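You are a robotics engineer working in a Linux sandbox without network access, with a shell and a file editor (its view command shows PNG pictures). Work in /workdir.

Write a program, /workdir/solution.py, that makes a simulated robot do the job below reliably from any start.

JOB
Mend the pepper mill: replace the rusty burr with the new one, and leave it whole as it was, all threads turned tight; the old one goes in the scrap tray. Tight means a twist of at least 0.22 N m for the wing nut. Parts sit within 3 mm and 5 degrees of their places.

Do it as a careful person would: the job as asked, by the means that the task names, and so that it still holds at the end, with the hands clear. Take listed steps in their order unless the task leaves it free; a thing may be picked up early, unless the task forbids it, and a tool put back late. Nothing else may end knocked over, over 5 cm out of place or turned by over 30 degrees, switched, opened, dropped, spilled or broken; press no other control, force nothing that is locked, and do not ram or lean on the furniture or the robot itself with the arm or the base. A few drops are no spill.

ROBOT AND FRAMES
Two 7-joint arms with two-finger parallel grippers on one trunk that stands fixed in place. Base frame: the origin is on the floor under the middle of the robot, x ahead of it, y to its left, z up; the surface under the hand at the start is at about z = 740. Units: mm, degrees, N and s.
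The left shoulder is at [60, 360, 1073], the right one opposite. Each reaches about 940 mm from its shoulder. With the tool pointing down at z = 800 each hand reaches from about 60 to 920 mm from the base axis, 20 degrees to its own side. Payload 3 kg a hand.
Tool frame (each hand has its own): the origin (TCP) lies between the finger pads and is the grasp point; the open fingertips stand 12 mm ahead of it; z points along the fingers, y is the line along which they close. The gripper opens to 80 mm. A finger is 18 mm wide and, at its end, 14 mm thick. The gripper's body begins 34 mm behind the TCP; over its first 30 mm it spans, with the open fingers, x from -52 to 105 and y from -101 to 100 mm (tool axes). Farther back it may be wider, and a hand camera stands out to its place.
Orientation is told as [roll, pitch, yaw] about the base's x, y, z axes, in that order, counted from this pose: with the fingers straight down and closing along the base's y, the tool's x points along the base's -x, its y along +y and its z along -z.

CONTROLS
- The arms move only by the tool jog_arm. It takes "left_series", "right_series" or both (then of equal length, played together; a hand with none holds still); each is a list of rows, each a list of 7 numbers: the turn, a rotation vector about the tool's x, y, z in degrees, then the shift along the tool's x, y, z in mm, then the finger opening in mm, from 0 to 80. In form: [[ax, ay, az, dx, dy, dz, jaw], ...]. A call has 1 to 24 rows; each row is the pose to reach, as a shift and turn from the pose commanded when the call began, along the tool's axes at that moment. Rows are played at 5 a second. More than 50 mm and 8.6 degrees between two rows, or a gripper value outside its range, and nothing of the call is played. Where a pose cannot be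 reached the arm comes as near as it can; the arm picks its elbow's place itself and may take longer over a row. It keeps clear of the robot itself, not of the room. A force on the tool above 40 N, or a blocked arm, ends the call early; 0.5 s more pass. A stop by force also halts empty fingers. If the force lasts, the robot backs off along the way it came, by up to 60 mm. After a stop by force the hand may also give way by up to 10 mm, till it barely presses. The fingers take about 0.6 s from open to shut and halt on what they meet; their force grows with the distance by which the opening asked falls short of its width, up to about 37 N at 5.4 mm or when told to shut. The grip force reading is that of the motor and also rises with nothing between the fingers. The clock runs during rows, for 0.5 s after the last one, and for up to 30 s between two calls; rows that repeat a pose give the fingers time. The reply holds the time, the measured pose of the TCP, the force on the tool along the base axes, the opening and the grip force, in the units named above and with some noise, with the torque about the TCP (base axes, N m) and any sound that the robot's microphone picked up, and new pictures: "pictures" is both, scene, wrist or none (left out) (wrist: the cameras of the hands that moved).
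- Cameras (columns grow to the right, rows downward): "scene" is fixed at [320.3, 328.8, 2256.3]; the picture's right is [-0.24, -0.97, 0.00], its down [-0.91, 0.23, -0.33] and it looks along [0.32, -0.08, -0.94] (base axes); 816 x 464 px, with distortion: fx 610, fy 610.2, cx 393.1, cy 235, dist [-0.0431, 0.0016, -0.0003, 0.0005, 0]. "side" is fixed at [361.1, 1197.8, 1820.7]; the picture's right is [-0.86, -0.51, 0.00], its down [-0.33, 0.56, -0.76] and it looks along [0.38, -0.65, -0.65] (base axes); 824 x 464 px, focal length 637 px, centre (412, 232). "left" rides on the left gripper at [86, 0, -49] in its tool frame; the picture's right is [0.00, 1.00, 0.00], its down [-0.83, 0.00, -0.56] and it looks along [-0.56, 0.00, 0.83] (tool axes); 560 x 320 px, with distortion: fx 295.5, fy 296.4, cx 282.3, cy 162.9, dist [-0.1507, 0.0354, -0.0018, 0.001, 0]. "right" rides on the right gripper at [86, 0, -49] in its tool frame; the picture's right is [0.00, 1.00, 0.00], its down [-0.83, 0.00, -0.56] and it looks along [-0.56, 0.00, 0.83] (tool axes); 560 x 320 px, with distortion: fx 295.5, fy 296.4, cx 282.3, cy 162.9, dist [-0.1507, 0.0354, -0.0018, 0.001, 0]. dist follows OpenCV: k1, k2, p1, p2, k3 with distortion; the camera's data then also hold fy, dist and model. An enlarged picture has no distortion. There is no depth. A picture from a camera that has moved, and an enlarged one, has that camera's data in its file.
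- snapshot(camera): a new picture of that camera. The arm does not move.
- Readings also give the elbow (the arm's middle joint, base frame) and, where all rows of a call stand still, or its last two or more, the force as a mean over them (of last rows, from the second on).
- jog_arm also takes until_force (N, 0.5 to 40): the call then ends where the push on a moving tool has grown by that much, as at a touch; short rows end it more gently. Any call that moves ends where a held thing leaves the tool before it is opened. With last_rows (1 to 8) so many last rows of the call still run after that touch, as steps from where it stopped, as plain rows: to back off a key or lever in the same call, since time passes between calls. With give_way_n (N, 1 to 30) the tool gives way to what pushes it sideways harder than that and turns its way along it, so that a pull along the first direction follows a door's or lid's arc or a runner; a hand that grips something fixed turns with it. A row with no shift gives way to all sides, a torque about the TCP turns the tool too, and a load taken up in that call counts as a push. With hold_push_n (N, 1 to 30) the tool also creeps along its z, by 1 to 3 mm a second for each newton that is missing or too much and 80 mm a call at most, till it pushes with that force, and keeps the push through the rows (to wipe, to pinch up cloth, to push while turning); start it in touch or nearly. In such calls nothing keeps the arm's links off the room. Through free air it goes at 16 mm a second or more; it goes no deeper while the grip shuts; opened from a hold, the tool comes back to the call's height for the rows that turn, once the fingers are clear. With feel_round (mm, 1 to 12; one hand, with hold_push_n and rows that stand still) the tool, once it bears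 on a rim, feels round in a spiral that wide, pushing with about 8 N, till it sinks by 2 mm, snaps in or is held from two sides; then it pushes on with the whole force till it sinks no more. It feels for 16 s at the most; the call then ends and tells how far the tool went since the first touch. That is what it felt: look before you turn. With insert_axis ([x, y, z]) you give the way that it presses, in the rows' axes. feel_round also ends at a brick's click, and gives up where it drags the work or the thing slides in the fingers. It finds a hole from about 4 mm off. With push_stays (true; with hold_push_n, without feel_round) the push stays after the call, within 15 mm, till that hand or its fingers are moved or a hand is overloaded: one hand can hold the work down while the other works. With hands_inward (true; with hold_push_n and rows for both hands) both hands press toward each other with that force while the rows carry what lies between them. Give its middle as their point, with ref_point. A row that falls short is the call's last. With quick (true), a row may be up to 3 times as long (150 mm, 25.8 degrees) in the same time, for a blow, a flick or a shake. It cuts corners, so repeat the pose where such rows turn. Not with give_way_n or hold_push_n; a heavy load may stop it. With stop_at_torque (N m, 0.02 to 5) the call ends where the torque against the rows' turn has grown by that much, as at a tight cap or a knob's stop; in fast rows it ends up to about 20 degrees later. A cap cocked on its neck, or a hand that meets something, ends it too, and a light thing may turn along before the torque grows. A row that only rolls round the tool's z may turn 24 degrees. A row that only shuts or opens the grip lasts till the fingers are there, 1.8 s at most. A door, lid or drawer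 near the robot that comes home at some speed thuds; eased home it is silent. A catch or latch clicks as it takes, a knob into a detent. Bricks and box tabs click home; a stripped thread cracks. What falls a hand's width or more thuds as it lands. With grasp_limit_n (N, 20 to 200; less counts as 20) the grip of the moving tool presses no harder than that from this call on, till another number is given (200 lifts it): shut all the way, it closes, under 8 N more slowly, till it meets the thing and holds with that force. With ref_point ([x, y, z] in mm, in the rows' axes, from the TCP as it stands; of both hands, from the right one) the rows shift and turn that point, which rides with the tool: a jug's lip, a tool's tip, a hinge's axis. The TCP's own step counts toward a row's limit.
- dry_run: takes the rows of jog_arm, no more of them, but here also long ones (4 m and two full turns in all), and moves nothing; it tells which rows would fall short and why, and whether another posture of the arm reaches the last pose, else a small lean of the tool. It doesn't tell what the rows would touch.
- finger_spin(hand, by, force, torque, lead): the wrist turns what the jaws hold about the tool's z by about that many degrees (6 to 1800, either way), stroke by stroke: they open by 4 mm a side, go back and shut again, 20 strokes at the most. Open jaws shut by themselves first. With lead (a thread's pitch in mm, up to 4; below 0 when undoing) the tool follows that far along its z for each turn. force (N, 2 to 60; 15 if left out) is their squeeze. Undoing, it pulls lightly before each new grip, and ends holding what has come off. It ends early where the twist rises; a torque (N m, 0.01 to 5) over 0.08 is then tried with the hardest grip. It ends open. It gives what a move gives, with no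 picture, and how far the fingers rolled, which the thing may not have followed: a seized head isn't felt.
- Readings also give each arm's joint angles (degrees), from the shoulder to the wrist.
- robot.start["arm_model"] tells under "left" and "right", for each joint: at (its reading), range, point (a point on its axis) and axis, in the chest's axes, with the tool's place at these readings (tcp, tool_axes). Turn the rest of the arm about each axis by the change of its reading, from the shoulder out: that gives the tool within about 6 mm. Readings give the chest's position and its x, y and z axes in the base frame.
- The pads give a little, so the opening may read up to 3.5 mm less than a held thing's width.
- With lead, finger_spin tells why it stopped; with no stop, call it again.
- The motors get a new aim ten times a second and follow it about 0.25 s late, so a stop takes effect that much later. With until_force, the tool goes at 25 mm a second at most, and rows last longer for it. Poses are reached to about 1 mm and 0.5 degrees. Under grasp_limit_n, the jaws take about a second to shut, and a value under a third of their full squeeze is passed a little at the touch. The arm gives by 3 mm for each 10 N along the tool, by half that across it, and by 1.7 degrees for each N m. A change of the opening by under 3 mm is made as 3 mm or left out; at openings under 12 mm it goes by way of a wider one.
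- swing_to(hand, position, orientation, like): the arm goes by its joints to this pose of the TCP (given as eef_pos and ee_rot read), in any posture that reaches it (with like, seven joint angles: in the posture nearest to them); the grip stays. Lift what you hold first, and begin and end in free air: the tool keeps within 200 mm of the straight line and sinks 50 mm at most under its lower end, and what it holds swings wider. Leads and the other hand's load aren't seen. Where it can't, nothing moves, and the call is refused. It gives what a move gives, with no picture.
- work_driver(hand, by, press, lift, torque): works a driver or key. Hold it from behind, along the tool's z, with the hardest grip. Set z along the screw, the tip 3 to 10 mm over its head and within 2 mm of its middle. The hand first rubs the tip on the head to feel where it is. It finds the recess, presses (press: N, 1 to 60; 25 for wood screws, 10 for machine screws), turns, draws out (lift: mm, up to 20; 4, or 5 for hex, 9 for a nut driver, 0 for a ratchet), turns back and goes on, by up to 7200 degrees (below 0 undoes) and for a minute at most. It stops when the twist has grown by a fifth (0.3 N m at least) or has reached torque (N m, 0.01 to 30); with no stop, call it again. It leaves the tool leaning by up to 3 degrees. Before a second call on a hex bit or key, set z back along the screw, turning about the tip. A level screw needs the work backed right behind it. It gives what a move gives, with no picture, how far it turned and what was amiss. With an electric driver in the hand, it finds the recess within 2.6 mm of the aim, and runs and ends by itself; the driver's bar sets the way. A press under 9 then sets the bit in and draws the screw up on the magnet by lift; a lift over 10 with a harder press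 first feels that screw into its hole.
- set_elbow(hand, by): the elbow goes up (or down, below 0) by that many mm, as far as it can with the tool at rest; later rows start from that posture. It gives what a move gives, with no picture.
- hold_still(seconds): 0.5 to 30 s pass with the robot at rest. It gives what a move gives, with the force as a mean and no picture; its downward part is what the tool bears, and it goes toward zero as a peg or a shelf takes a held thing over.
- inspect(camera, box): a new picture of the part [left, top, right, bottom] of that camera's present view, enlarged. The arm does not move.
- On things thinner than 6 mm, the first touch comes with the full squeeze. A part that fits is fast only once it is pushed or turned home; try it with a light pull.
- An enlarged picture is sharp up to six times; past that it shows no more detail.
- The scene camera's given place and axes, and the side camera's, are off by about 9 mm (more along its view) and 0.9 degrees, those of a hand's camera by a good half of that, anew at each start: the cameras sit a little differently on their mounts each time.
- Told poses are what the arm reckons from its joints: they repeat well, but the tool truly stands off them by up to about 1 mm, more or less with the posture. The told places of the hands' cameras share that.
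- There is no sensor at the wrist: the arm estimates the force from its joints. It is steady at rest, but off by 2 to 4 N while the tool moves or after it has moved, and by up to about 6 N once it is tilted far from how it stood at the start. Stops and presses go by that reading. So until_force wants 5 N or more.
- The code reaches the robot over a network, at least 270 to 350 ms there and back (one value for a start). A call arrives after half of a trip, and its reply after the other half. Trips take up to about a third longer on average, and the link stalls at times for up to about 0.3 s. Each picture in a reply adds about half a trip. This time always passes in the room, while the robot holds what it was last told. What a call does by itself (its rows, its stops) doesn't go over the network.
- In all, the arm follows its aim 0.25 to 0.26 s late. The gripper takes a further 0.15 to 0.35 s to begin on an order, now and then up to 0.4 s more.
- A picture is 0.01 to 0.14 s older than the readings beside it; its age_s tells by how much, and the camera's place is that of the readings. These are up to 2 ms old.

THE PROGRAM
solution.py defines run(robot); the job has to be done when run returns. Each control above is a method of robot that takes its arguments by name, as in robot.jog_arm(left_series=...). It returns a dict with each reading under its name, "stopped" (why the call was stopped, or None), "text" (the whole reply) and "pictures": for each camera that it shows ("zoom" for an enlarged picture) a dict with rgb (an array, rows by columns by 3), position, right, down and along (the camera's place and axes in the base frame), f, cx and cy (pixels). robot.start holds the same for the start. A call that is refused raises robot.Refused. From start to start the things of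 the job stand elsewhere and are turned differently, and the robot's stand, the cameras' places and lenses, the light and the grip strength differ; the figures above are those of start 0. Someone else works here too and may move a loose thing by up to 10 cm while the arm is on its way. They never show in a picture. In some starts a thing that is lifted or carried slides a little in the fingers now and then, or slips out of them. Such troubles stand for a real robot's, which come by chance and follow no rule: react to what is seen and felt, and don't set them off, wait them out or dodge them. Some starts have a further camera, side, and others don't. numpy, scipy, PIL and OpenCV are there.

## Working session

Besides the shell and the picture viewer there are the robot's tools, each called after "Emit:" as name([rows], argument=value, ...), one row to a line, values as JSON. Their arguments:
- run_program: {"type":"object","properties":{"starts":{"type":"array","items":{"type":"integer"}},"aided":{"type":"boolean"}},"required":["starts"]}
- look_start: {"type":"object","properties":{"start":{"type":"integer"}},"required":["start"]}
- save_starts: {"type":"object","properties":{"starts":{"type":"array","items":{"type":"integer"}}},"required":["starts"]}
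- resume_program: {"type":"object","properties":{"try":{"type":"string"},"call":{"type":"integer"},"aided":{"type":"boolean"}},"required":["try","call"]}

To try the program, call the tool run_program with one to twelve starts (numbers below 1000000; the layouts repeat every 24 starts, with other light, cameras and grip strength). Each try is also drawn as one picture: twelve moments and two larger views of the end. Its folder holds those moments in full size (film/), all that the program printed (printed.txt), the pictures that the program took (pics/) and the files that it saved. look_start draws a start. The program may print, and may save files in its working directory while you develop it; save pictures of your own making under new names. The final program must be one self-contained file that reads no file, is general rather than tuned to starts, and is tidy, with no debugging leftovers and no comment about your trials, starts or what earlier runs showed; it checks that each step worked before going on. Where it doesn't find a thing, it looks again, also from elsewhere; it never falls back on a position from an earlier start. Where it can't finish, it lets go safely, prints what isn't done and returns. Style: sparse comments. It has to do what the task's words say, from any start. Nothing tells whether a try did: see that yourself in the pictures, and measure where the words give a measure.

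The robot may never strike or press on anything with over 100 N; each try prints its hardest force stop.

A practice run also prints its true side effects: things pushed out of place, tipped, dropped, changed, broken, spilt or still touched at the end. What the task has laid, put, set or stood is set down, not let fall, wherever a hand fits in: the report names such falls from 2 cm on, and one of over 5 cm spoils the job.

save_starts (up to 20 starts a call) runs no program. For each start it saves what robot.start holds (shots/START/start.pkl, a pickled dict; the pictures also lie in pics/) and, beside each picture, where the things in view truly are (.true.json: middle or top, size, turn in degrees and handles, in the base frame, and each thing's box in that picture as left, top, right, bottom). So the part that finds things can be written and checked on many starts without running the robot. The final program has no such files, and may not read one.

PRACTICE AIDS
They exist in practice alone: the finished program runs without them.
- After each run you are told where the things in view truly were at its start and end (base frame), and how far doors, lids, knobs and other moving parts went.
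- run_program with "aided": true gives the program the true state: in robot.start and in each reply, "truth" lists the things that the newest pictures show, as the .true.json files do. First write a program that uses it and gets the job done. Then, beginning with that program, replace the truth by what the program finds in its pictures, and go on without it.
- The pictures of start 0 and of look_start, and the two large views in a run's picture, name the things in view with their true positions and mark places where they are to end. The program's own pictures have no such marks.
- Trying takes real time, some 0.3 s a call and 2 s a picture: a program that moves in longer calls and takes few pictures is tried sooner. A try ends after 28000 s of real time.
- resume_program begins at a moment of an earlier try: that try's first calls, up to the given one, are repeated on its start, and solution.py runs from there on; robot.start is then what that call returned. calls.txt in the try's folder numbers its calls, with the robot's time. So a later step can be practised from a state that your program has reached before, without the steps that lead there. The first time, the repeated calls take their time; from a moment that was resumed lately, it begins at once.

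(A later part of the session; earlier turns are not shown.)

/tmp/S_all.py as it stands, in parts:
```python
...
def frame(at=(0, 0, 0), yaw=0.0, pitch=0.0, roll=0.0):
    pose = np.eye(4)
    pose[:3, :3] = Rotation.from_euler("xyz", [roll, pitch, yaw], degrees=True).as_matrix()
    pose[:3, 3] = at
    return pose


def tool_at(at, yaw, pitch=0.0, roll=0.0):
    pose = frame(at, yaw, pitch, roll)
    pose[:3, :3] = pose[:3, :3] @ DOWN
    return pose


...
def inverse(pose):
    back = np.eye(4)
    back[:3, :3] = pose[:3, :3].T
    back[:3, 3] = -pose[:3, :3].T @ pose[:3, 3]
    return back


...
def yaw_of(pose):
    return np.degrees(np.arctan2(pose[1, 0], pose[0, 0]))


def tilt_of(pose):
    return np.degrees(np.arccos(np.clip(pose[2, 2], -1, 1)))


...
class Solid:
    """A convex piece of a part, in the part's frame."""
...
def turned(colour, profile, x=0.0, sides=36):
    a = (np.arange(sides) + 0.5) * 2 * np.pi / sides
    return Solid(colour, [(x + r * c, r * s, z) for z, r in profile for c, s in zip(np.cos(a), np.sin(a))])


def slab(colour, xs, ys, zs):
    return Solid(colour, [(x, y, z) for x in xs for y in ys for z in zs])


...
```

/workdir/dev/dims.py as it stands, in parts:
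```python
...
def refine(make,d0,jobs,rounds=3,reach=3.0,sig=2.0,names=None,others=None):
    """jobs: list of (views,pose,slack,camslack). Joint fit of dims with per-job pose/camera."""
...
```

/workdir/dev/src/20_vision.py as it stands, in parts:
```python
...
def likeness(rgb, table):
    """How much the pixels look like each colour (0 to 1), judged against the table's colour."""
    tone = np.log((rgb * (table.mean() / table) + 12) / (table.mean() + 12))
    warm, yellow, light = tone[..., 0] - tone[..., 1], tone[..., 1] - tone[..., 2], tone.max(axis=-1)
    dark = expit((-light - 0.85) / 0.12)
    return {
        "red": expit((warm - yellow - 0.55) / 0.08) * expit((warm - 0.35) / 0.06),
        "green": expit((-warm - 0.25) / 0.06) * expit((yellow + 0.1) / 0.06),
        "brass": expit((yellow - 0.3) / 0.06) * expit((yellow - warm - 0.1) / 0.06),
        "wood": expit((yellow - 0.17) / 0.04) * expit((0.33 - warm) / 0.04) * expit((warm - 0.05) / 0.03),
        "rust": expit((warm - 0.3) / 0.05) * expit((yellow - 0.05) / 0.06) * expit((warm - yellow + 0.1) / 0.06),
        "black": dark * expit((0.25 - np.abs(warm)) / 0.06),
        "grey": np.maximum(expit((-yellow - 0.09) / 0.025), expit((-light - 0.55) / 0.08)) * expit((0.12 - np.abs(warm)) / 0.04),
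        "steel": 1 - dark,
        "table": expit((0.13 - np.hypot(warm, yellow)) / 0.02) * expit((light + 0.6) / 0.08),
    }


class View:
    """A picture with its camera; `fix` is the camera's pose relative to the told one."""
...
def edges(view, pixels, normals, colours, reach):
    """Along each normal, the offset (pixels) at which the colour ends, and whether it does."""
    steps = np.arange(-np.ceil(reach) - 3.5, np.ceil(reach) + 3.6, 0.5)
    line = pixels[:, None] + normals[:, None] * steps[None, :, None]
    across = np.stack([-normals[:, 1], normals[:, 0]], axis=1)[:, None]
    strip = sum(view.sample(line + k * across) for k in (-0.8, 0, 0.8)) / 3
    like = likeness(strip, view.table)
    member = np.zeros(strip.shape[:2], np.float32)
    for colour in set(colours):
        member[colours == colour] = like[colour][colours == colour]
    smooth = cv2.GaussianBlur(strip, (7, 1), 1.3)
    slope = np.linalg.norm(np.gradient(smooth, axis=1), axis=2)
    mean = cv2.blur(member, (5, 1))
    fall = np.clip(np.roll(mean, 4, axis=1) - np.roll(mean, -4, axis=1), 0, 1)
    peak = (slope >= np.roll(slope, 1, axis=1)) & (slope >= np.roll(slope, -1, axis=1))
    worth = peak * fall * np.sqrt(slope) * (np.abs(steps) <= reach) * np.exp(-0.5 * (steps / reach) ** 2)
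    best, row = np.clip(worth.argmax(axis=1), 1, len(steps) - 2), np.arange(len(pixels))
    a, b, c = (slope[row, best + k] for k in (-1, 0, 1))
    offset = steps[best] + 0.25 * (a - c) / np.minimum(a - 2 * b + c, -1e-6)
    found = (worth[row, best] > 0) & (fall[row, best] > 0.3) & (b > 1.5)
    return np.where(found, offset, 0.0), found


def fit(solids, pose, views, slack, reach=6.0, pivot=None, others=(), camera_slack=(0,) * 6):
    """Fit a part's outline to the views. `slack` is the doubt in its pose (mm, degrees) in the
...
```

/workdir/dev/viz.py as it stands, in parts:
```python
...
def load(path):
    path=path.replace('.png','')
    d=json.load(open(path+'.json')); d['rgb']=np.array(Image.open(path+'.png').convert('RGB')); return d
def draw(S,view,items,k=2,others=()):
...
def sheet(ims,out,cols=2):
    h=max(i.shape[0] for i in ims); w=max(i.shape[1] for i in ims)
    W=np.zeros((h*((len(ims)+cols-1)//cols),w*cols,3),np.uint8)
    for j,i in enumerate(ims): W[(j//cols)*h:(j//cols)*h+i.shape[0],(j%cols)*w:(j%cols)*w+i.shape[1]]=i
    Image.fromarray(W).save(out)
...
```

View /tmp/m1.png

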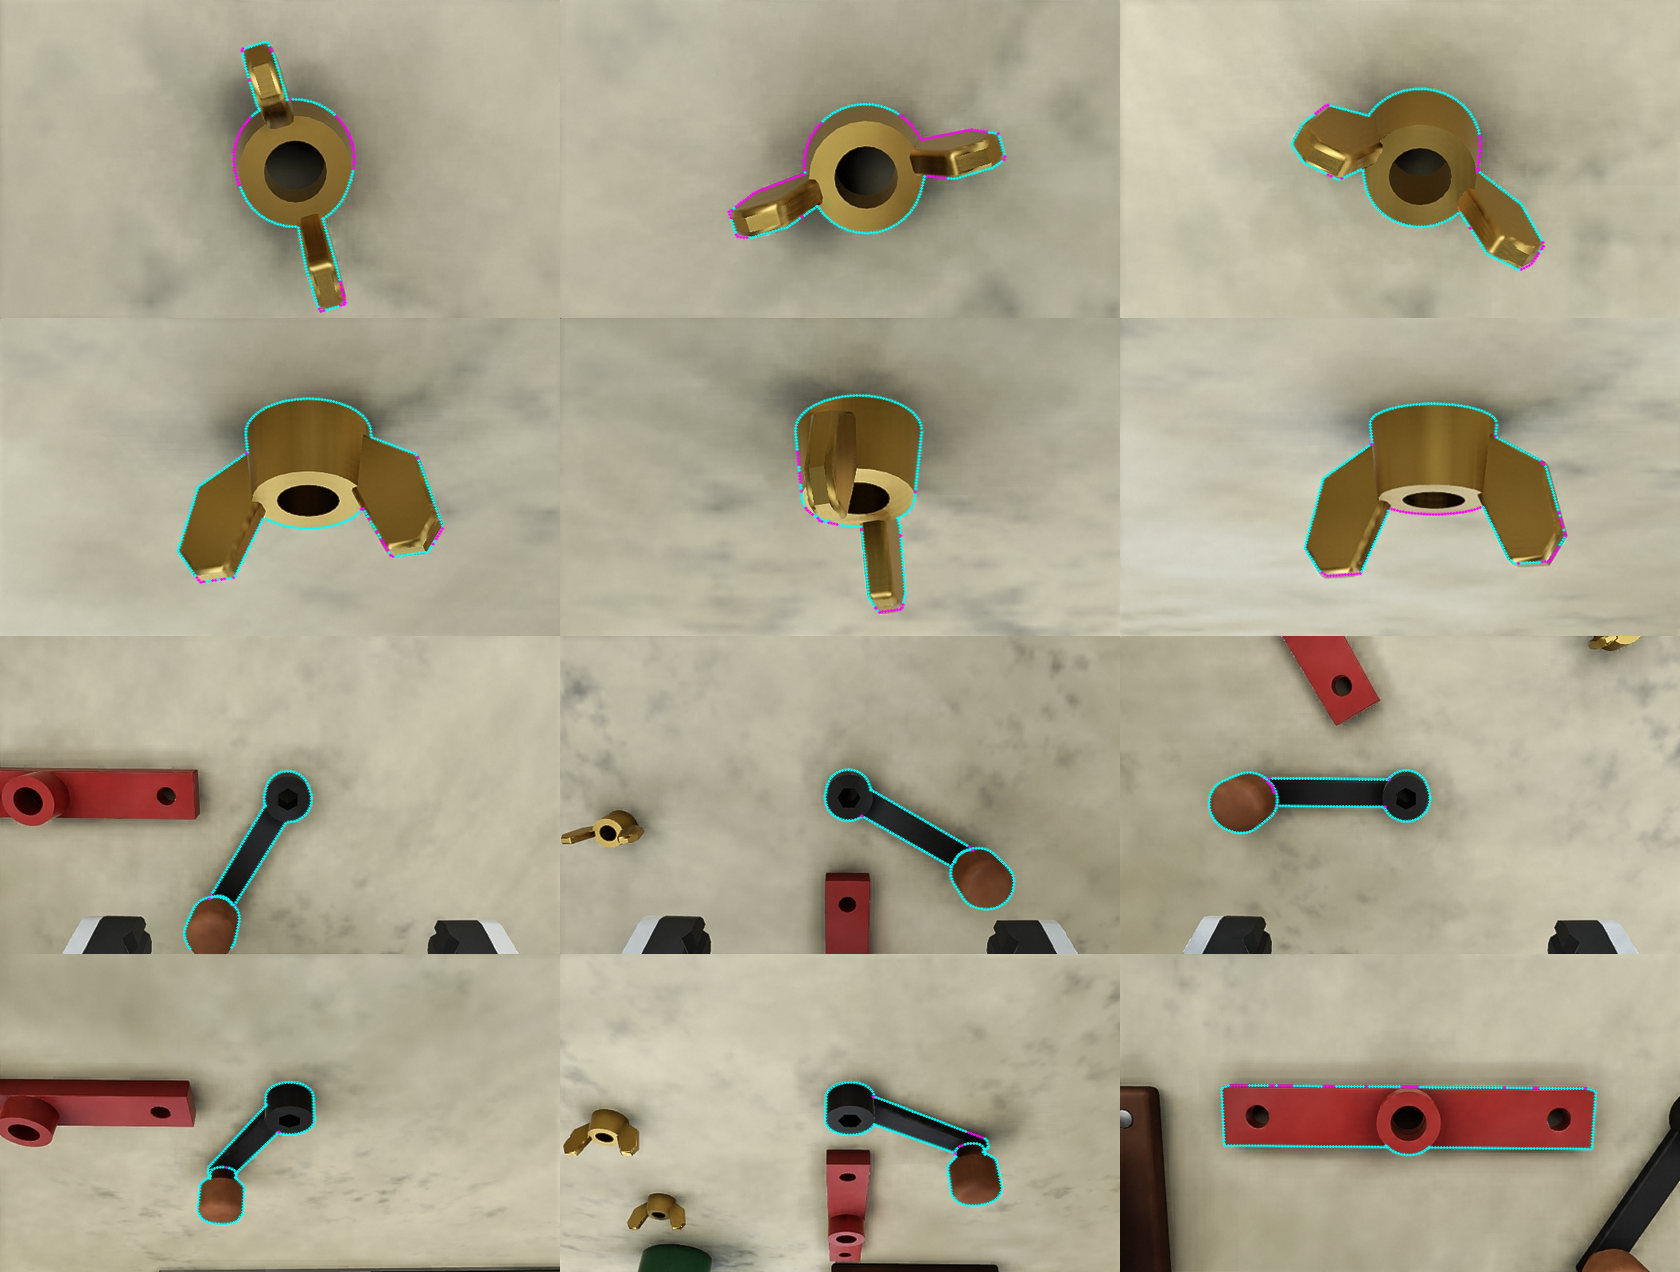

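```bash
cd /workdir; python - <<'E'
from PIL import Image; import numpy as np
a=np.array(Image.open('runs/020_start0/pics/204_zoom.png').convert('RGB')); print(a.shape)
print(a[160,255:316,1]); print(a[135:178,200,1])
a=np.array(Image.open('runs/022_start3/pics/009_left.png').convert('RGB')); print(a[100,185:215,1])
E
cat > /tmp/g.py <<'E'
import re,sys
s=open('dev/src/20_vision.py').read()
s=re.sub(r"smooth = cv2.GaussianBlur\(.*\n","smooth = cv2.GaussianBlur(128 * (strip / 128) ** %s, (7, 1), 1.3)\n"%sys.argv[1],s)
open('dev/src/20_vision.py','w').write(s)
E
for g in 1.6 2.2; do python /tmp/g.py $g; python dev/cal2.py | grep -E "^(4|5|2) mad" | cut -c1-220; python dev/cal1.py | grep -E "^2 mad|per-view" | head -3;  python dev/cal1.py | grep "^2 mad"; done
```

```text
(318, 560, 3)
[ 18  16  16  16  13  14   8  24  39  33  33  33  34  34  33  34  36  35
  34  33  33  30  21  20  18  19  17  15  14  13  12  10   7   6   5   3
   2   1   1   0  10  38  40  38  37  38  39  40  39  39  39  41  43  30
  84 157 151 151 152 152 155]
[136 136 126 116 111 108 115  74  34  12  29  38  31  32  31  31  32  32
  31  32  33  32  32  30  29  31  30  31  31  31  30  31  31  28  20  78
 108 110 109 113 121 126 132]
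[164 148 114  73  44  37  34  34  34  38  38  38  35  37  38  40  36  32
  33  36  31  31  31  32  27  27  29  32  30  27]
2 mad 0.31 share 0.70 {'r0': 8.96, 'r1': 7.76, 'H': 11.14, 'za': 1.05, 'xb': 15.78, 'zb': 7.22, 'xc': 18.4, 'zc': 17.26, 'xd': 16.32, 'zd': 20.57, 'xe': 11.12, 'xf': 7.07, 'h': 1.64, 'h2': 1.73}
4 mad 0.30 share 0.77 {'r0': 8.96, 'r1': 7.76, 'H': 11.13, 'za': 1.02, 'xb': 15.77, 'zb': 7.16, 'xc': 18.41, 'zc': 17.15, 'xd': 16.21, 'zd': 20.59, 'xe': 11.13, 'xf': 7.12, 'h': 1.63, 'h2': 1.74}
2 mad 0.15 share 0.93 {'r': 11.47, 'H': 13.75, 'L': 81.09, 'w': 6.68, 't': 5.3, 'k0': 9.98, 'q0': 7.6, 'k1': 15.93, 'q1': 12.44, 'k2': 29.7, 'q2': 12.4, 'k3': 32.86, 'q3': 10.68, 'X': 73.64, 'qs': 6.99}
4 mad 0.13 share 0.93 {'r': 11.47, 'H': 13.7, 'L': 81.37, 'w': 6.72, 't': 5.05, 'k0': 9.92, 'q0': 7.69, 'k1': 15.59, 'q1': 12.51, 'k2': 29.59, 'q2': 12.4, 'k3': 32.49, 'q3': 10.78, 'X': 73.95, 'qs': 7.41}
5 mad 0.12 share 0.93 {'r': 11.47, 'H': 13.7, 'L': 81.41, 'w': 6.73, 't': 5.0, 'k0': 10.37, 'q0': 7.99, 'k1': 15.51, 'q1': 12.51, 'k2': 29.56, 'q2': 12.41, 'k3': 32.43, 'q3': 10.8, 'X': 74.0, 'qs': 7.47}
2 mad 0.27 share 0.91 {'L': 73.92, 'W': 11.65, 'T': 9.8, 'rb': 11.82, 'zb': 21.93}
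     per-view [[0.2, -0.3, -0.1], [0.6, 0.3, -0.1], [-0.0, -0.1, -0.2], [0.2, 0.0, -0.1], [-0.0, 0.2, 0.5], [-0.1, -0.3, -0.4], [-0.0, -0.0, -1.0], [-0.1, 0.6, -0.6]]
     per-view [[0.2, 0.2, -0.3], [0.7, -0.3, 0.0], [-0.0, -0.3, -0.2], [0.3, 0.2, -0.1], [-0.0, 0.4, -0.0], [-0.1, -0.1, -0.5], [-0.1, 0.5, -1.1], [-0.1, -0.2, 0.3]]
     per-view [[0.2, -0.0, 0.0], [0.3, 0.3, -0.3], [-0.0, -0.1, 0.4], [0.3, -0.1, -0.3], [0.2, 0.2, 0.4], [0.0, -0.2, -0.2], [-0.1, 0.0, -0.9], [-0.3, 0.2, -0.2]]
2 mad 0.21 share 0.74 {'L': 73.7, 'W': 11.92, 'T': 141.36, 'rb': 12.04, 'zb': 153.57, 'rn': 27.8, 'z1': 102.03, 'z2': 119.02, 'R': 46.01, 'z3': 131.41}
2 mad 0.35 share 0.69 {'r0': 8.98, 'r1': 7.77, 'H': 11.14, 'za': 1.05, 'xb': 15.83, 'zb': 7.22, 'xc': 18.44, 'zc': 17.23, 'xd': 16.4, 'zd': 20.61, 'xe': 11.12, 'xf': 7.09, 'h': 1.67, 'h2': 1.72}
4 mad 0.32 share 0.76 {'r0': 8.98, 'r1': 7.77, 'H': 11.14, 'za': 1.01, 'xb': 15.83, 'zb': 7.18, 'xc': 18.43, 'zc': 17.2, 'xd': 16.22, 'zd': 20.62, 'xe': 11.12, 'xf': 7.12, 'h': 1.64, 'h2': 1.74}
2 mad 0.15 share 0.91 {'r': 11.52, 'H': 13.79, 'L': 81.39, 'w': 6.78, 't': 5.1, 'k0': 10.07, 'q0': 7.92, 'k1': 15.7, 'q1': 12.53, 'k2': 29.49, 'q2': 12.45, 'k3': 32.68, 'q3': 10.64, 'X': 73.96, 'qs': 7.22}
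4 mad 0.12 share 0.91 {'r': 11.52, 'H': 13.78, 'L': 81.52, 'w': 6.79, 't': 5.02, 'k0': 10.21, 'q0': 7.96, 'k1': 15.67, 'q1': 12.56, 'k2': 29.61, 'q2': 12.44, 'k3': 32.51, 'q3': 10.77, 'X': 74.02, 'qs': 7.36}
5 mad 0.12 share 0.91 {'r': 11.52, 'H': 13.78, 'L': 81.54, 'w': 6.8, 't': 4.99, 'k0': 10.08, 'q0': 7.91, 'k1': 15.63, 'q1': 12.56, 'k2': 29.59, 'q2': 12.44, 'k3': 32.46, 'q3': 10.79, 'X': 74.06, 'qs': 7.4}
2 mad 0.29 share 0.93 {'L': 73.95, 'W': 11.57, 'T': 9.96, 'rb': 11.87, 'zb': 21.99}
     per-view [[0.2, -0.3, -0.0], [0.3, 0.3, -0.0], [0.0, -0.0, -0.2], [0.2, 0.0, 0.0], [-0.0, 0.2, 0.6], [-0.1, -0.3, -0.4], [-0.0, -0.2, -1.1], [-0.1, 0.6, -0.6]]
     per-view [[0.1, 0.2, -0.2], [0.1, -0.3, 0.2], [-0.1, -0.3, -0.1], [0.2, 0.2, 0.0], [-0.0, 0.3, 0.1], [-0.0, -0.1, -0.6], [-0.1, 0.5, -1.2], [-0.1, -0.2, 0.2]]
     per-view [[0.1, -0.0, 0.2], [-0.1, 0.3, -0.2], [-0.0, -0.1, 0.5], [0.3, -0.1, -0.2], [0.2, 0.1, 0.3], [0.1, -0.2, -0.2], [-0.1, 0.1, -0.8], [-0.3, 0.2, -0.3]]
2 mad 0.23 share 0.73 {'L': 73.96, 'W': 11.87, 'T': 141.32, 'rb': 11.94, 'zb': 153.79, 'rn': 27.74, 'z1': 101.42, 'z2': 118.92, 'R': 46.08, 'z3': 131.59}
```

```bash
cd /workdir; python /tmp/g.py 2; sed -i 's/(b > 1.5)/(b > 0.4)/' dev/src/20_vision.py; python dev/cal1.py | grep -v per-view | head -6; cat > dev/cal3.py <<'E'
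exec(open('dev/dims.py').read())
fix=np.load('dev/fix0.npy')
tint=S.View(load('runs/022_start0/pics/003_left'),fix).tint
V=lambda r,ns,fix=fix:[S.View(load(glob.glob('runs/%s_start0/pics/%d_*.png'%(r,n))[0]),fix,tint) for n in ns]
def hop(d): return [S.turned('green',[(0,d['r0']),(d['z1'],d['rn'])]),S.turned('green',[(d['z1'],d['rn']),(d['z2'],d['R']),(d['z3'],d['R'])])]
d0=dict(r0=27.7,rn=27.7,z1=33,z2=51,R=46,z3=64)
jobs=[([v],S.frame((604,227,740)),(2,2,.3,0,0,0),(0,)*6) for v in V('020',[211,228,233,242])]
jobs+=[([v],S.frame((800,120,808)),(1,1,.3,0,0,0),(0,)*6) for v in V('009',[157])]
for v in V('013',[242,244]):
    tool=v.told@S.inverse(S.View(load('runs/022_start0/pics/000_left'),np.eye(4)).told)@S.tool_at([509.1,221.7,1084.5],0,0.1)
    jobs.append(([v],S.frame(tool[:3,3]+[44,-2,-70.3]),(2,2,2,2,2,0),(0,)*6))
d,ps=refine(hop,d0,jobs,rounds=4,reach=4)
for p in ps: print(p[:3,3],S.tilt_of(p))
ims=[draw(S,j[0][0],[(hop(d),p)],1) for j,p in zip(jobs,ps)]
def burr(d,c='rust'): return [S.turned(c,[(0,d['p0']),(d['pz'],d['p']),(15,d['p'])]),S.turned(c,[(d['z0'],d['R']),(d['z1'],d['R']),(d['z2'],d['r'])]),S.turned(c,[(40,d['s']),(d['z3'],d['s'])]),S.turned(c,[(120,5.8),(136,5.8)])]
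d0=dict(p0=2,pz=3,p=4,z0=15,z1=17,R=19,z2=41,r=9.5,s=6,z3=120)
jobs=[([v],S.frame((800,120,793)),(1,1,.3,0,0,0),(0,)*6) for v in V('013',[190])+V('021',[279])]
for v in V('013',[202,203],np.eye(4)):
    tool=v.told@S.inverse(S.View(load('runs/022_start0/pics/000_left'),np.eye(4)).told)@S.tool_at([509.1,221.7,1084.5],0,0.1)
    p,sh=S.fit(burr(d0),S.frame(tool[:3,3]+[2,0,-63]),[v],(5,5,5,2,2,0),reach=10)
    jobs.append(([v],p,(3,3,3,2,2,0),(0,)*6))
d,ps=refine(burr,d0,jobs,rounds=4,reach=4)
for p in ps: print(p[:3,3],S.tilt_of(p))
ims+=[draw(S,j[0][0],[(burr(d),p)],1) for j,p in zip(jobs,ps)]
v=V('013',[228])[0]
tool=v.told@S.inverse(S.View(load('runs/022_start0/pics/000_left'),np.eye(4)).told)@S.tool_at([509.1,221.7,1084.5],0,0.1)
p,sh=S.fit(burr(d,'steel'),S.frame(tool[:3,3]+[0,0,-97]),[v],(2,2,2,2,2,0),reach=4); print(tool[:3,3],p[:3,3],S.tilt_of(p),sh)
ims.append(draw(S,v,[(burr(d,'steel'),p)],1))
sheet(ims,'/tmp/m1.png',3)
E
ls runs/022_start0/pics | head -30 | tr '\n' ' '; python dev/cal3.py
```

```text
0 [799.78 119.7  739.5 ] -90.07 0.73 [-1.92 -0.72  1.49] [ 0.08 -0.3  -0.36]
3 [800.74 120.88 740.73] -89.84 0.67 [ 1.22 -4.   -3.73] [ 0.2  -0.08 -0.17]
11 [799.16 120.09 740.19] -89.85 0.73 [-2.86 -1.6  -5.93] [ 0.44  0.28 -0.51]
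21 [800.58 119.73 740.14] -90.24 0.67 [ 6.01 -2.44  2.63] [-0.17 -0.08 -0.02]
31 [799.76 120.07 739.93] -90.07 0.72 [-0.08  2.58 -2.07] [ 0.36  0.21 -0.01]
42 [799.73 118.64 738.34] -90.09 0.73 [-4.06  1.14  4.22] [-0.15  0.06  0.17]
000_left.json 000_left.png 000_right.json 000_right.png 000_scene.json 000_scene.png 000_side.json 000_side.png 002_scene.json 002_scene.png 003_left.json 003_left.png 004_left.json 004_left.png 007_left.json 007_left.png 009_left.json 009_left.png 010_left.json 010_left.png 012_left.json 012_left.png 013_left.json 013_left.png 015_left.json 015_left.png 0 mad 0.22 share 0.46 {'r0': 27.71, 'rn': 27.82, 'z1': 32.18, 'z2': 50.59, 'R': 45.88, 'z3': 63.87}
1 mad 0.23 share 0.48 {'r0': 27.75, 'rn': 27.93, 'z1': 31.12, 'z2': 50.44, 'R': 45.84, 'z3': 63.81}
2 mad 0.22 share 0.46 {'r0': 27.75, 'rn': 28.04, 'z1': 30.96, 'z2': 50.42, 'R': 45.82, 'z3': 63.82}
3 mad 0.21 share 0.46 {'r0': 27.79, 'rn': 28.03, 'z1': 30.69, 'z2': 50.27, 'R': 45.79, 'z3': 63.75}
[603.23 226.42 739.99] 0.0
[604.66 226.16 739.34] 0.0
[603.49 226.31 740.01] 0.0
[602.96 226.85 739.98] 0.0
[799.41 119.08 808.28] 0.0
[799.32 118.85 943.99] 0.7426904929675853
[799.08 117.13 830.96] 1.92386704560044
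0 mad 0.21 share 0.73 {'p0': 1.98, 'pz': 2.78, 'p': 3.98, 'z0': 14.95, 'z1': 17.39, 'R': 19.02, 'z2': 40.87, 'r': 9.63, 's': 5.98, 'z3': 118.6}
1 mad 0.15 share 0.76 {'p0': 1.95, 'pz': 2.67, 'p': 3.96, 'z0': 14.99, 'z1': 17.22, 'R': 19.0, 'z2': 40.81, 'r': 9.78, 's': 6.0, 'z3': 118.08}
2 mad 0.15 share 0.75 {'p0': 1.98, 'pz': 2.68, 'p': 3.95, 'z0': 14.96, 'z1': 17.13, 'R': 18.99, 'z2': 40.76, 'r': 9.82, 's': 6.01, 'z3': 117.95}
3 mad 0.13 share 0.76 {'p0': 1.97, 'pz': 2.71, 'p': 3.95, 'z0': 14.93, 'z1': 17.09, 'R': 18.97, 'z2': 40.74, 'r': 9.81, 's': 6.01, 'z3': 117.92}
[799.42 120.31 792.94] 0.0
[802.02 119.1  793.24] 0.0
[803.19 125.18 826.46] 1.091974102836286
[764.69 114.2  940.31] 0.8219871467552833
[800.11 120.08 890.02] [803.74 118.69 793.34] 2.4636317196561994 0.2183406113537118
```

View /tmp/m1.png

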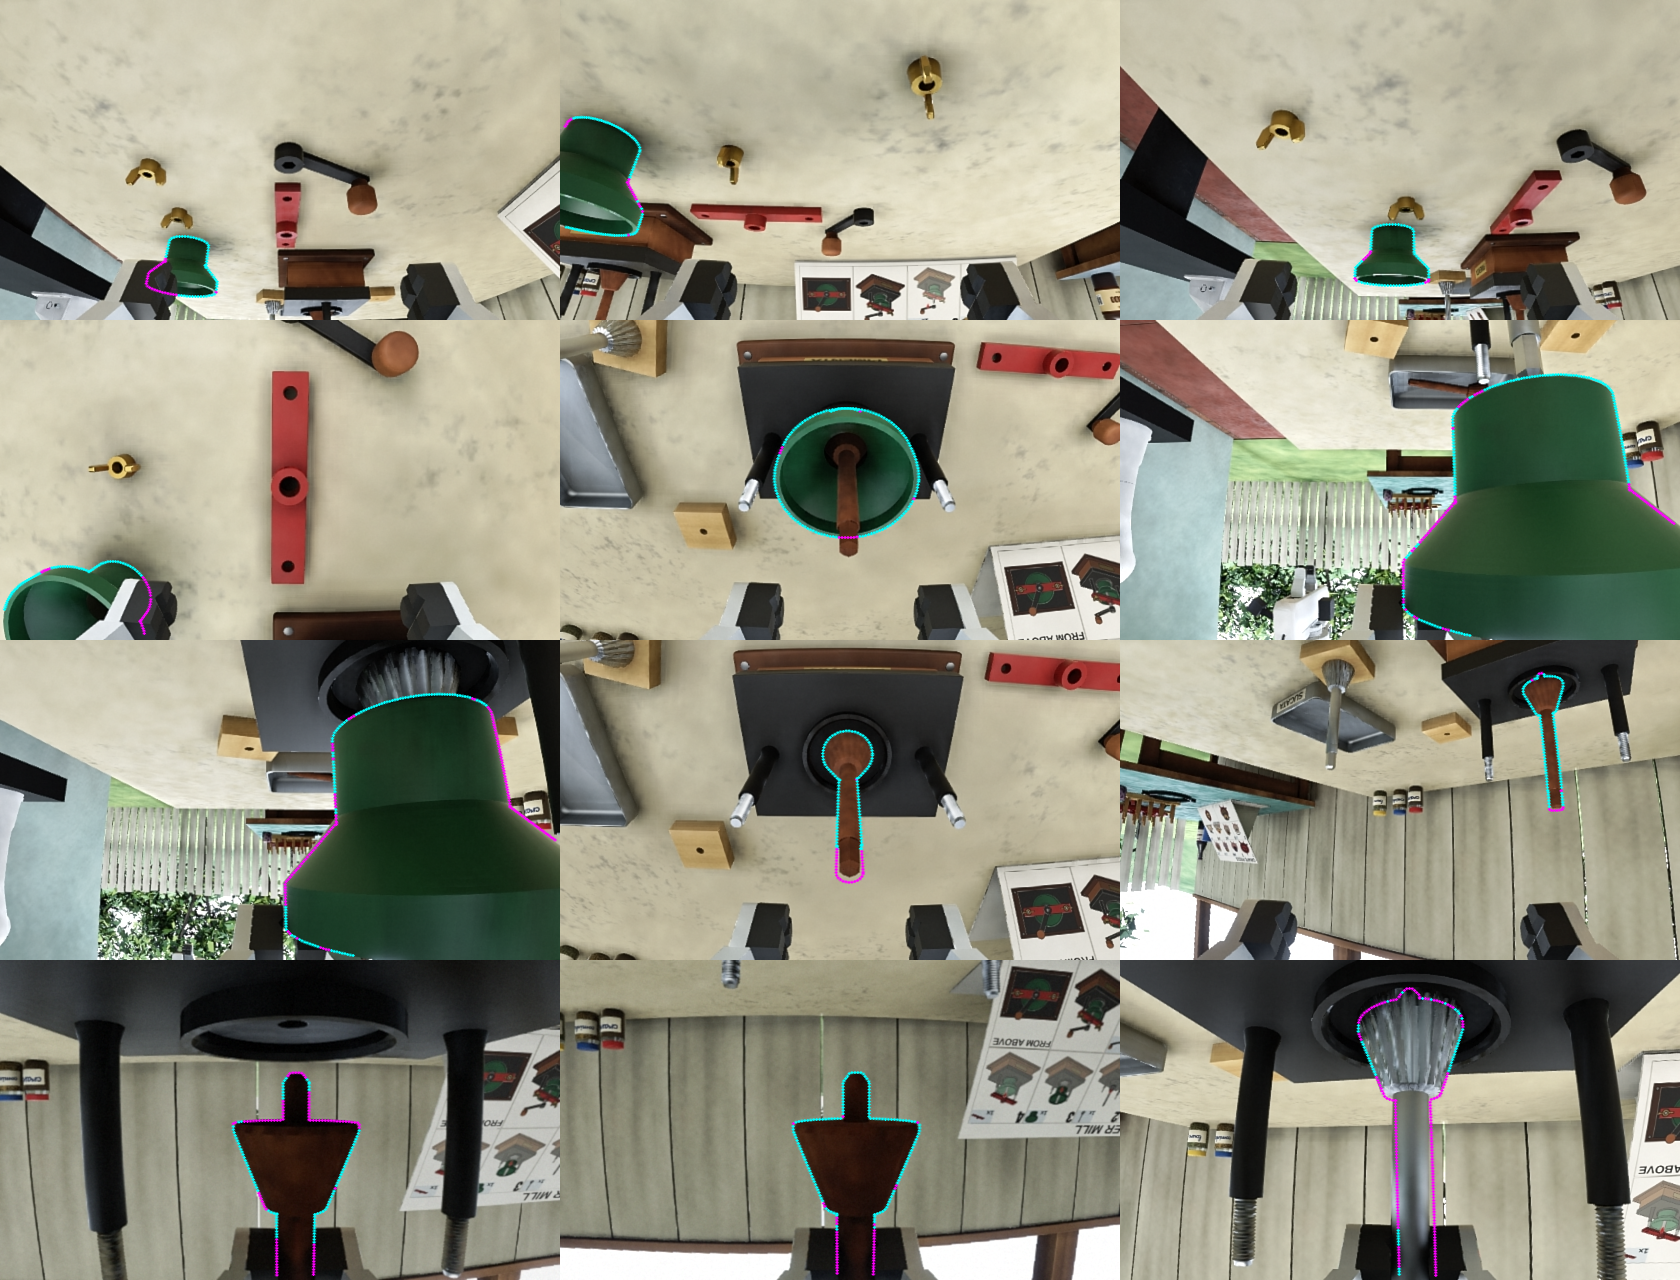

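```bash
cd /workdir; for r in 016 017 018 019; do echo == $r; tail -32 runs/${r}_start0/printed.txt | cut -c1-170 | grep -v "^STOP" | tail -26; done
```

```text
== 016
       wing nut [801.0, 180.0, 914.0] 92.0 0 [904.0, 925.0]
settle 3 [ 0.4  0.3 -0.5]
       wing nut [800.0, 180.0, 900.0] 92.0 0 [889.0, 910.0]
nut t 601.3 [799.5 180.3 905.8] [-0.1  0.1 90.1] F [1.9 0.9 0.4] T [-0.08  0.15  0.07] gap 15.5 37.1 q [ 16.4  49.5  -4.2  67.9   3.7  62.5 102.1] cmd [799.5 180.3 905.8]
do0 t604 dp [ 0.1 -1.1  0.9] z 905.1 yaw -90.4 F [4.5 0.7 2.1] Tz 0.12 gap 15.5 j7 -67.4
       wing nut [800.0, 180.0, 899.0] -89.0 0 [889.0, 910.0]
    pull 0.0 [ 2.7  0.9 -5.3]
do1 t613 dp [ 0.3 -0.1  0.2] z 903.8 yaw -90.1 F [-0.4 -0.1  0.2] Tz 0.05 gap 15.5 j7 -67.5
       wing nut [800.0, 180.0, 899.0] 92.0 0 [888.0, 909.0]
    pull 0.0 [ 0.3 -0.7 -6.7]
do2 t622 dp [ 0.3 -0.1 -0. ] z 902.9 yaw -89.9 F [0.9 0.9 0. ] Tz 0.04 gap 15.5 j7 -66.7
       wing nut [800.0, 180.0, 898.0] -88.0 0 [888.0, 909.0]
    pull 0.0 [ 1.7  0.5 -9.4]
do3 t630 dp [ 0.3 -0.2  0.6] z 902.9 yaw -90.1 F [0.9 0.5 1.7] Tz -0.02 gap 15.5 j7 -67.2
do4 t636 dp [ 0.2 -0.3  0.1] z 901.8 yaw -90.1 F [ 1.   0.1 -0.1] Tz -0.01 gap 15.5 j7 -66.7
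do5 t643 dp [ 0.1 -0.4  0.1] z 901.2 yaw -90.0 F [-0.5  0.6 -1.2] Tz 0.18 gap 15.5 j7 -66.7
do6 t649 dp [ 0.1 -0.6  0.5] z 900.9 yaw -89.9 F [ 0.5 -0.5 -0.3] Tz 0.16 gap 15.5 j7 -66.9
do7 t656 dp [ 0.2 -0.6  0.7] z 900.5 yaw -90.0 F [ 0.6  0.9 -0.6] Tz 0.11 gap 15.5 j7 -67.2
do8 t662 dp [ 0.4 -0.2  1. ] z 900.2 yaw -90.0 F [-0.5  0.   0.9] Tz -0.03 gap 15.5 j7 -66.4
do9 t668 dp [ 0.3 -1.   0.5] z 899.1 yaw -90.0 F [0.7 0.4 0.6] Tz 0.09 gap 15.5 j7 -66.7
do10 t674 dp [ 0.2 -0.7  0.7] z 898.6 yaw -90.0 F [0.2 1.  1.8] Tz 0.2 gap 15.5 j7 -67.0
       wing nut [800.0, 180.0, 893.0] -87.0 0 [883.0, 904.0]
do11 t681 dp [ 0.3 -0.8  0.8] z 898.1 yaw -90.2 F [1.5 0.9 0.2] Tz 0.04 gap 15.5 j7 -66.8
       wing nut [800.0, 180.0, 892.0] 93.0 0 [882.0, 903.0]
== 017
0 yaw 80.1 Tz 0.03 gap 15.5 83.0 
1 yaw 70.3 Tz 0.06 gap 15.5 73.0 
2 yaw 60.0 Tz -0.03 gap 15.5 63.0 
3 yaw 50.2 Tz -0.03 gap 15.5 53.0 
4 yaw 40.2 Tz 0.02 gap 15.5 43.0 
5 yaw 30.2 Tz 0.05 gap 15.5 33.0 
6 yaw 20.2 Tz 0.22 gap 15.5 23.0 1.0]]
7 yaw 9.8 Tz 0.18 gap 15.5 13.0 1.0]]
8 yaw -0.1 Tz 0.05 gap 15.5 3.0 1.0]]
9 yaw -10.1 Tz 0.14 gap 15.5 -6.0 1.0]]
10 yaw -19.9 Tz 0.16 gap 15.5 -16.0 
11 yaw -30.2 Tz 0.14 gap 15.5 -25.0 1.0]]
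12 yaw -40.0 Tz -0.12 gap 15.5 -34.0 1.0]]
13 yaw -49.9 Tz -0.08 gap 15.2 -42.0 
14 yaw -60.1 Tz 0.07 gap 14.4 -42.0 1.0]]
15 yaw -69.7 Tz 0.2 gap 14.4 -49.0 
16 yaw -79.8 Tz 0.05 gap 14.4 -58.0 1.0]]
17 yaw -90.0 Tz -0.04 gap 14.4 -68.0 1.0]]
18 yaw -99.8 Tz -0.18 gap 14.4 -78.0 1.0]]
19 yaw -109.7 Tz 0.24 gap 14.4 -88.0 1.0]]
20 yaw -119.6 Tz 0.15 gap 14.4 -98.0 1.0]]
21 yaw -129.9 Tz 0.13 gap 14.4 -107.0 1.0]]
22 yaw -139.5 Tz 0.37 gap 14.4 -111.0 1.0]]
23 yaw -147.1 Tz 1.33 gap 16.3 -111.0 1.0]]
24 yaw -156.2 Tz 1.98 gap 21.5 -111.0 1.0]]
25 yaw -164.0 Tz 3.14 gap 27.0 -112.0 1.0]]
== 018
back yaw -83.4 Tz -0.03 gap 30.3 -84.0 {}
shut yaw -83.7 Tz -0.01 gap 15.2 -84.0 {}
undo yaw -82.7 Tz 0.01 gap 15.2 -83.0 {}
undo yaw -81.7 Tz -0.09 gap 15.2 -82.0 {}
undo yaw -80.8 Tz -0.01 gap 15.2 -81.0 {}
undo yaw -79.8 Tz -0.03 gap 15.2 -80.0 {}
undo yaw -73.5 Tz 0.16 gap 15.2 -74.0 {}
undo yaw -67.7 Tz -0.03 gap 15.2 -68.0 {}
undo yaw -61.6 Tz 0.15 gap 15.2 -62.0 {}
undo yaw -55.5 Tz 0.04 gap 15.2 -56.0 {}
slow yaw -127.4 Tz -0.01 gap 14.4 -108.0 {}
rest yaw -127.4 Tz -0.08 gap 14.4 -108.0 {}
more yaw -128.6 Tz 0.02 gap 14.1 -108.0 {}
more yaw -129.5 Tz 0.1 gap 14.1 -108.0 {}
more yaw -130.3 Tz 0.17 gap 14.1 -108.0 {}
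open yaw -130.8 Tz 0.11 gap 30.3 -108.0 {}
back yaw -106.3 Tz -0.03 gap 30.3 -108.0 {}
shut yaw -106.6 Tz -0.01 gap 15.2 -108.0 {}
undo yaw -105.6 Tz -0.05 gap 15.2 -108.0 {}
undo yaw -104.7 Tz -0.11 gap 15.2 -107.0 {}
undo yaw -103.8 Tz 0.02 gap 15.2 -106.0 {}
undo yaw -102.8 Tz -0.1 gap 15.2 -105.0 {}
undo yaw -96.8 Tz 0.17 gap 15.2 -99.0 {}
undo yaw -90.6 Tz -0.01 gap 15.2 -93.0 {}
undo yaw -84.7 Tz -0.04 gap 15.2 -87.0 {}
undo yaw -78.7 Tz -0.02 gap 15.2 -81.0 {}
== 019
undo yaw -6.3 Tz 0.03 gap 35.5 -96.0 []
undo yaw -3.3 Tz -0.06 gap 35.5 -93.0 []
undo yaw -0.4 Tz -0.16 gap 35.5 -90.0 []
undo yaw 2.8 Tz -0.03 gap 35.5 -87.0 []
undo yaw 5.7 Tz -0.08 gap 35.5 -84.0 []
redo yaw 3.1 Tz -0.05 gap 35.5 -87.0 []
redo yaw 0.0 Tz -0.06 gap 35.5 -90.0 []
redo yaw -2.9 Tz -0.02 gap 35.5 -93.0 []
redo yaw -5.9 Tz 0.05 gap 35.5 -96.0 []
redo yaw -8.9 Tz 0.02 gap 35.5 -99.0 []
redo yaw -11.8 Tz 0.07 gap 35.5 -102.0 []
redo yaw -14.8 Tz 0.19 gap 35.5 -105.0 []
redo yaw -17.9 Tz 0.21 gap 35.5 -108.0 []
redo yaw -20.2 Tz 0.61 gap 35.5 -108.0 []
redo yaw -23.5 Tz 0.62 gap 35.5 -108.0 []
redo yaw -26.4 Tz 0.39 gap 35.1 -108.0 []
redo yaw -29.5 Tz 0.36 gap 35.1 -108.0 []
redo yaw -32.8 Tz 0.46 gap 34.8 -108.0 []
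redo yaw -35.7 Tz 0.33 gap 34.8 -108.0 []
redo yaw -39.2 Tz 0.23 gap 34.0 -108.0 []
redo yaw -42.3 Tz 0.03 gap 33.7 -108.0 []
open yaw -42.4 Tz 0.11 gap 49.6 -108.0 []
ingers rolled: 59.0
strokes: 2
stopped: the twist at the wrist rose to the torque asked for
spin yaw -139.7 Tz 0.04 gap 26.3 -108.0 ['taken']
```

```bash
cd /workdir; python - <<'E'
s=open('dev/src/20_vision.py').read()
s=s.replace('''        "steel": 1 - dark,''','''        "steel": expit((light + 1.1) / 0.12) * expit((-yellow - 0.04) / 0.025),''')
s=s.replace('''"green": expit((-warm - 0.25) / 0.06) * expit((yellow + 0.1) / 0.06),''','''"green": expit((-warm - 0.17) / 0.04) * expit((yellow + 0.08) / 0.05),''')
open('dev/src/20_vision.py','w').write(s)
E
cat > dev/cal4.py <<'E'
exec(open('dev/dims.py').read())
fix=np.load('dev/fix0.npy')
tint=S.View(load('runs/022_start0/pics/003_left'),fix).tint
V=lambda r,ns,fix=fix:[S.View(load(glob.glob('runs/%s_start0/pics/%03d_*.png'%(r,n))[0]),fix,tint) for n in ns]
CAM=S.inverse(S.tool_at([509.1,221.7,1084.5],0,0.1))@S.View(load('runs/022_start0/pics/000_left'),np.eye(4)).told
print(CAM)
def base(d): return [S.slab('black',(-d['L'],d['L']),(-d['W'],d['W']),(d['z0'],68)),S.slab('rust',(-d['BL'],d['BL']),(-d['BW'],d['BW']),(0,d['bz'])),S.slab('rust',(-d['CL'],d['CL']),(-d['CW'],d['CW']),(5,d['z0']))]
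jobs=[([v],S.frame((800,120,740),-90),(.3,.3,.3,0,0,.1),(0,)*6) for v in V('022',[3,4,7,9,10,12,13])]
d,ps=refine(base,dict(L=85,W=55,z0=56,BL=100,BW=70,bz=10,CL=80,CW=50),jobs,rounds=5,reach=4,sig=5)
ims=[draw(S,j[0][0],[(base(d),p)],1) for j,p in zip(jobs,ps)][:3]
def tray(d):
    a=np.radians(np.arange(0,91,15))
    return [S.Solid('grey',[(sx*(d['L']-d['r']+(d['r']-i)*np.cos(t)),sy*(d['W']-d['r']+(d['r']-i)*np.sin(t)),z) for z,i in((0,d['i']),(d['H'],0)) for sx in(-1,1) for sy in(-1,1) for t in a])]
jobs=[([v],S.frame((820,-195,740),0),(1,1,.3,0,0,.5),(0,)*6) for v in V('022',[3,10,12])+V('021',[286,290,279])]
d,ps=refine(tray,dict(L=90,W=60,r=12,i=2,H=28),jobs,rounds=4,reach=4,sig=3)
ims+=[draw(S,j[0][0],[(tray(d),p)],1) for j,p in zip(jobs,ps)][1:4]
BURR=lambda c:[S.turned(c,[(0,2),(2.7,4),(15,4)]),S.turned(c,[(15,19),(17,19),(41,9.8)]),S.turned(c,[(40,6),(118,6)]),S.turned(c,[(118,5.8),(136,5.8)],sides=6)]
BLOCK=[S.slab('wood',(-32,32),(-32,32),(0,20))]
for v in V('021',[286,290,279])+V('022',[10]):
    p,sh=S.fit(BLOCK,S.frame((716,-80,740),-107),[v],(3,3,.3,0,0,3),reach=4,others=[(BURR('steel'),S.frame((716,-80,745)))]); print('block',p[:3,3],S.yaw_of(p),sh)
    q,sh=S.fit(BURR('steel')[1:],S.frame((716,-80,745)),[v],(3,3,.3,0,0,0),reach=4); print(' burr',q[:3,3],sh)
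    ims.append(draw(S,v,[(BLOCK,p),(BURR('steel')[1:],q)],1))
for v in V('013',[223,226,228]):
    tool=v.told@S.inverse(CAM)
    p,sh=S.fit(BURR('steel'),S.frame(tool[:3,3]+[0,0,-97]),[v],(1,1,3,2,2,0),reach=4,pivot=S.frame(tool[:3,3])); print(p[:3,3]-tool[:3,3],S.tilt_of(p),sh)
    ims.append(draw(S,v,[(BURR('steel'),p)],1))
def fingers(gap,c=None):
    return [S.Solid(c,[(x,s*(gap/2+y),z) for z,w,y0,y1 in((13,10,-0.5,15),(-10,11,-0.5,22),(-34,12,3,32)) for x in(-w,w) for y in(y0,y1)]) for s in(-1,1)]
for v,g in zip(V('021',[279,281]),(80,12)):
    ims.append(draw(S,v,[(fingers(g,'black'),v.told@S.inverse(CAM))],1))
sheet(ims,'/tmp/m1.png',3)
E
python dev/cal4.py
```

```text
[[  0.    -0.83  -0.56  85.99]
 [  1.     0.    -0.    -0.4 ]
 [  0.    -0.56   0.83 -49.15]
 [  0.     0.     0.     1.  ]]
0 mad 0.27 share 0.00 {'L': 83.36, 'W': 55.81, 'z0': 56.15, 'BL': 98.2, 'BW': 69.88, 'bz': 9.24, 'CL': 81.81, 'CW': 51.81}
1 mad 0.29 share 0.00 {'L': 82.48, 'W': 56.84, 'z0': 54.58, 'BL': 98.15, 'BW': 70.2, 'bz': 8.96, 'CL': 82.47, 'CW': 52.47}
2 mad 1.66 share 0.00 {'L': 81.61, 'W': 58.31, 'z0': 56.5, 'BL': 98.05, 'BW': 70.05, 'bz': 9.1, 'CL': 81.21, 'CW': 51.21}
3 mad 1.35 share 0.19 {'L': 81.03, 'W': 59.3, 'z0': 55.73, 'BL': 98.18, 'BW': 70.32, 'bz': 8.94, 'CL': 81.21, 'CW': 51.21}
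4 mad 0.65 share 0.56 {'L': 80.52, 'W': 59.65, 'z0': 51.99, 'BL': 97.69, 'BW': 69.79, 'bz': 10.84, 'CL': 80.08, 'CW': 50.08}
0 mad 0.65 share 0.73 {'L': 89.48, 'W': 59.72, 'r': 11.65, 'i': 1.43, 'H': 27.76}
1 mad 0.48 share 0.75 {'L': 89.34, 'W': 59.96, 'r': 12.08, 'i': 1.37, 'H': 27.62}
2 mad 0.49 share 0.76 {'L': 89.28, 'W': 60.08, 'r': 12.34, 'i': 1.31, 'H': 27.57}
3 mad 0.49 share 0.76 {'L': 89.33, 'W': 60.28, 'r': 12.76, 'i': 1.39, 'H': 27.47}
block [716.52 -80.21 739.85] -107.03333565894891 0.8686868686868687
 burr [718.79 -82.07 744.94] 0.44385026737967914
block [715.98 -79.83 739.91] -106.90392817050808 0.7611940298507462
 burr [715.49 -79.69 745.  ] 0.0759493670886076
block [716.24 -80.01 739.99] -107.44435417898623 0.7659574468085106
 burr [716.13 -80.38 744.99] 0.18085106382978725
block [715.87 -79.8  740.  ] -106.84871260349384 0.43636363636363634
 burr [716. -80. 745.] 0.0
[  0.86  -0.57 -96.44] 0.5545542360204982 0.42616033755274263
[ -0.15  -0.04 -96.64] 0.20618398863556245 0.6033755274261603
[  4.53  -0.8  -96.9 ] 2.424710865741732 0.5260869565217391
```

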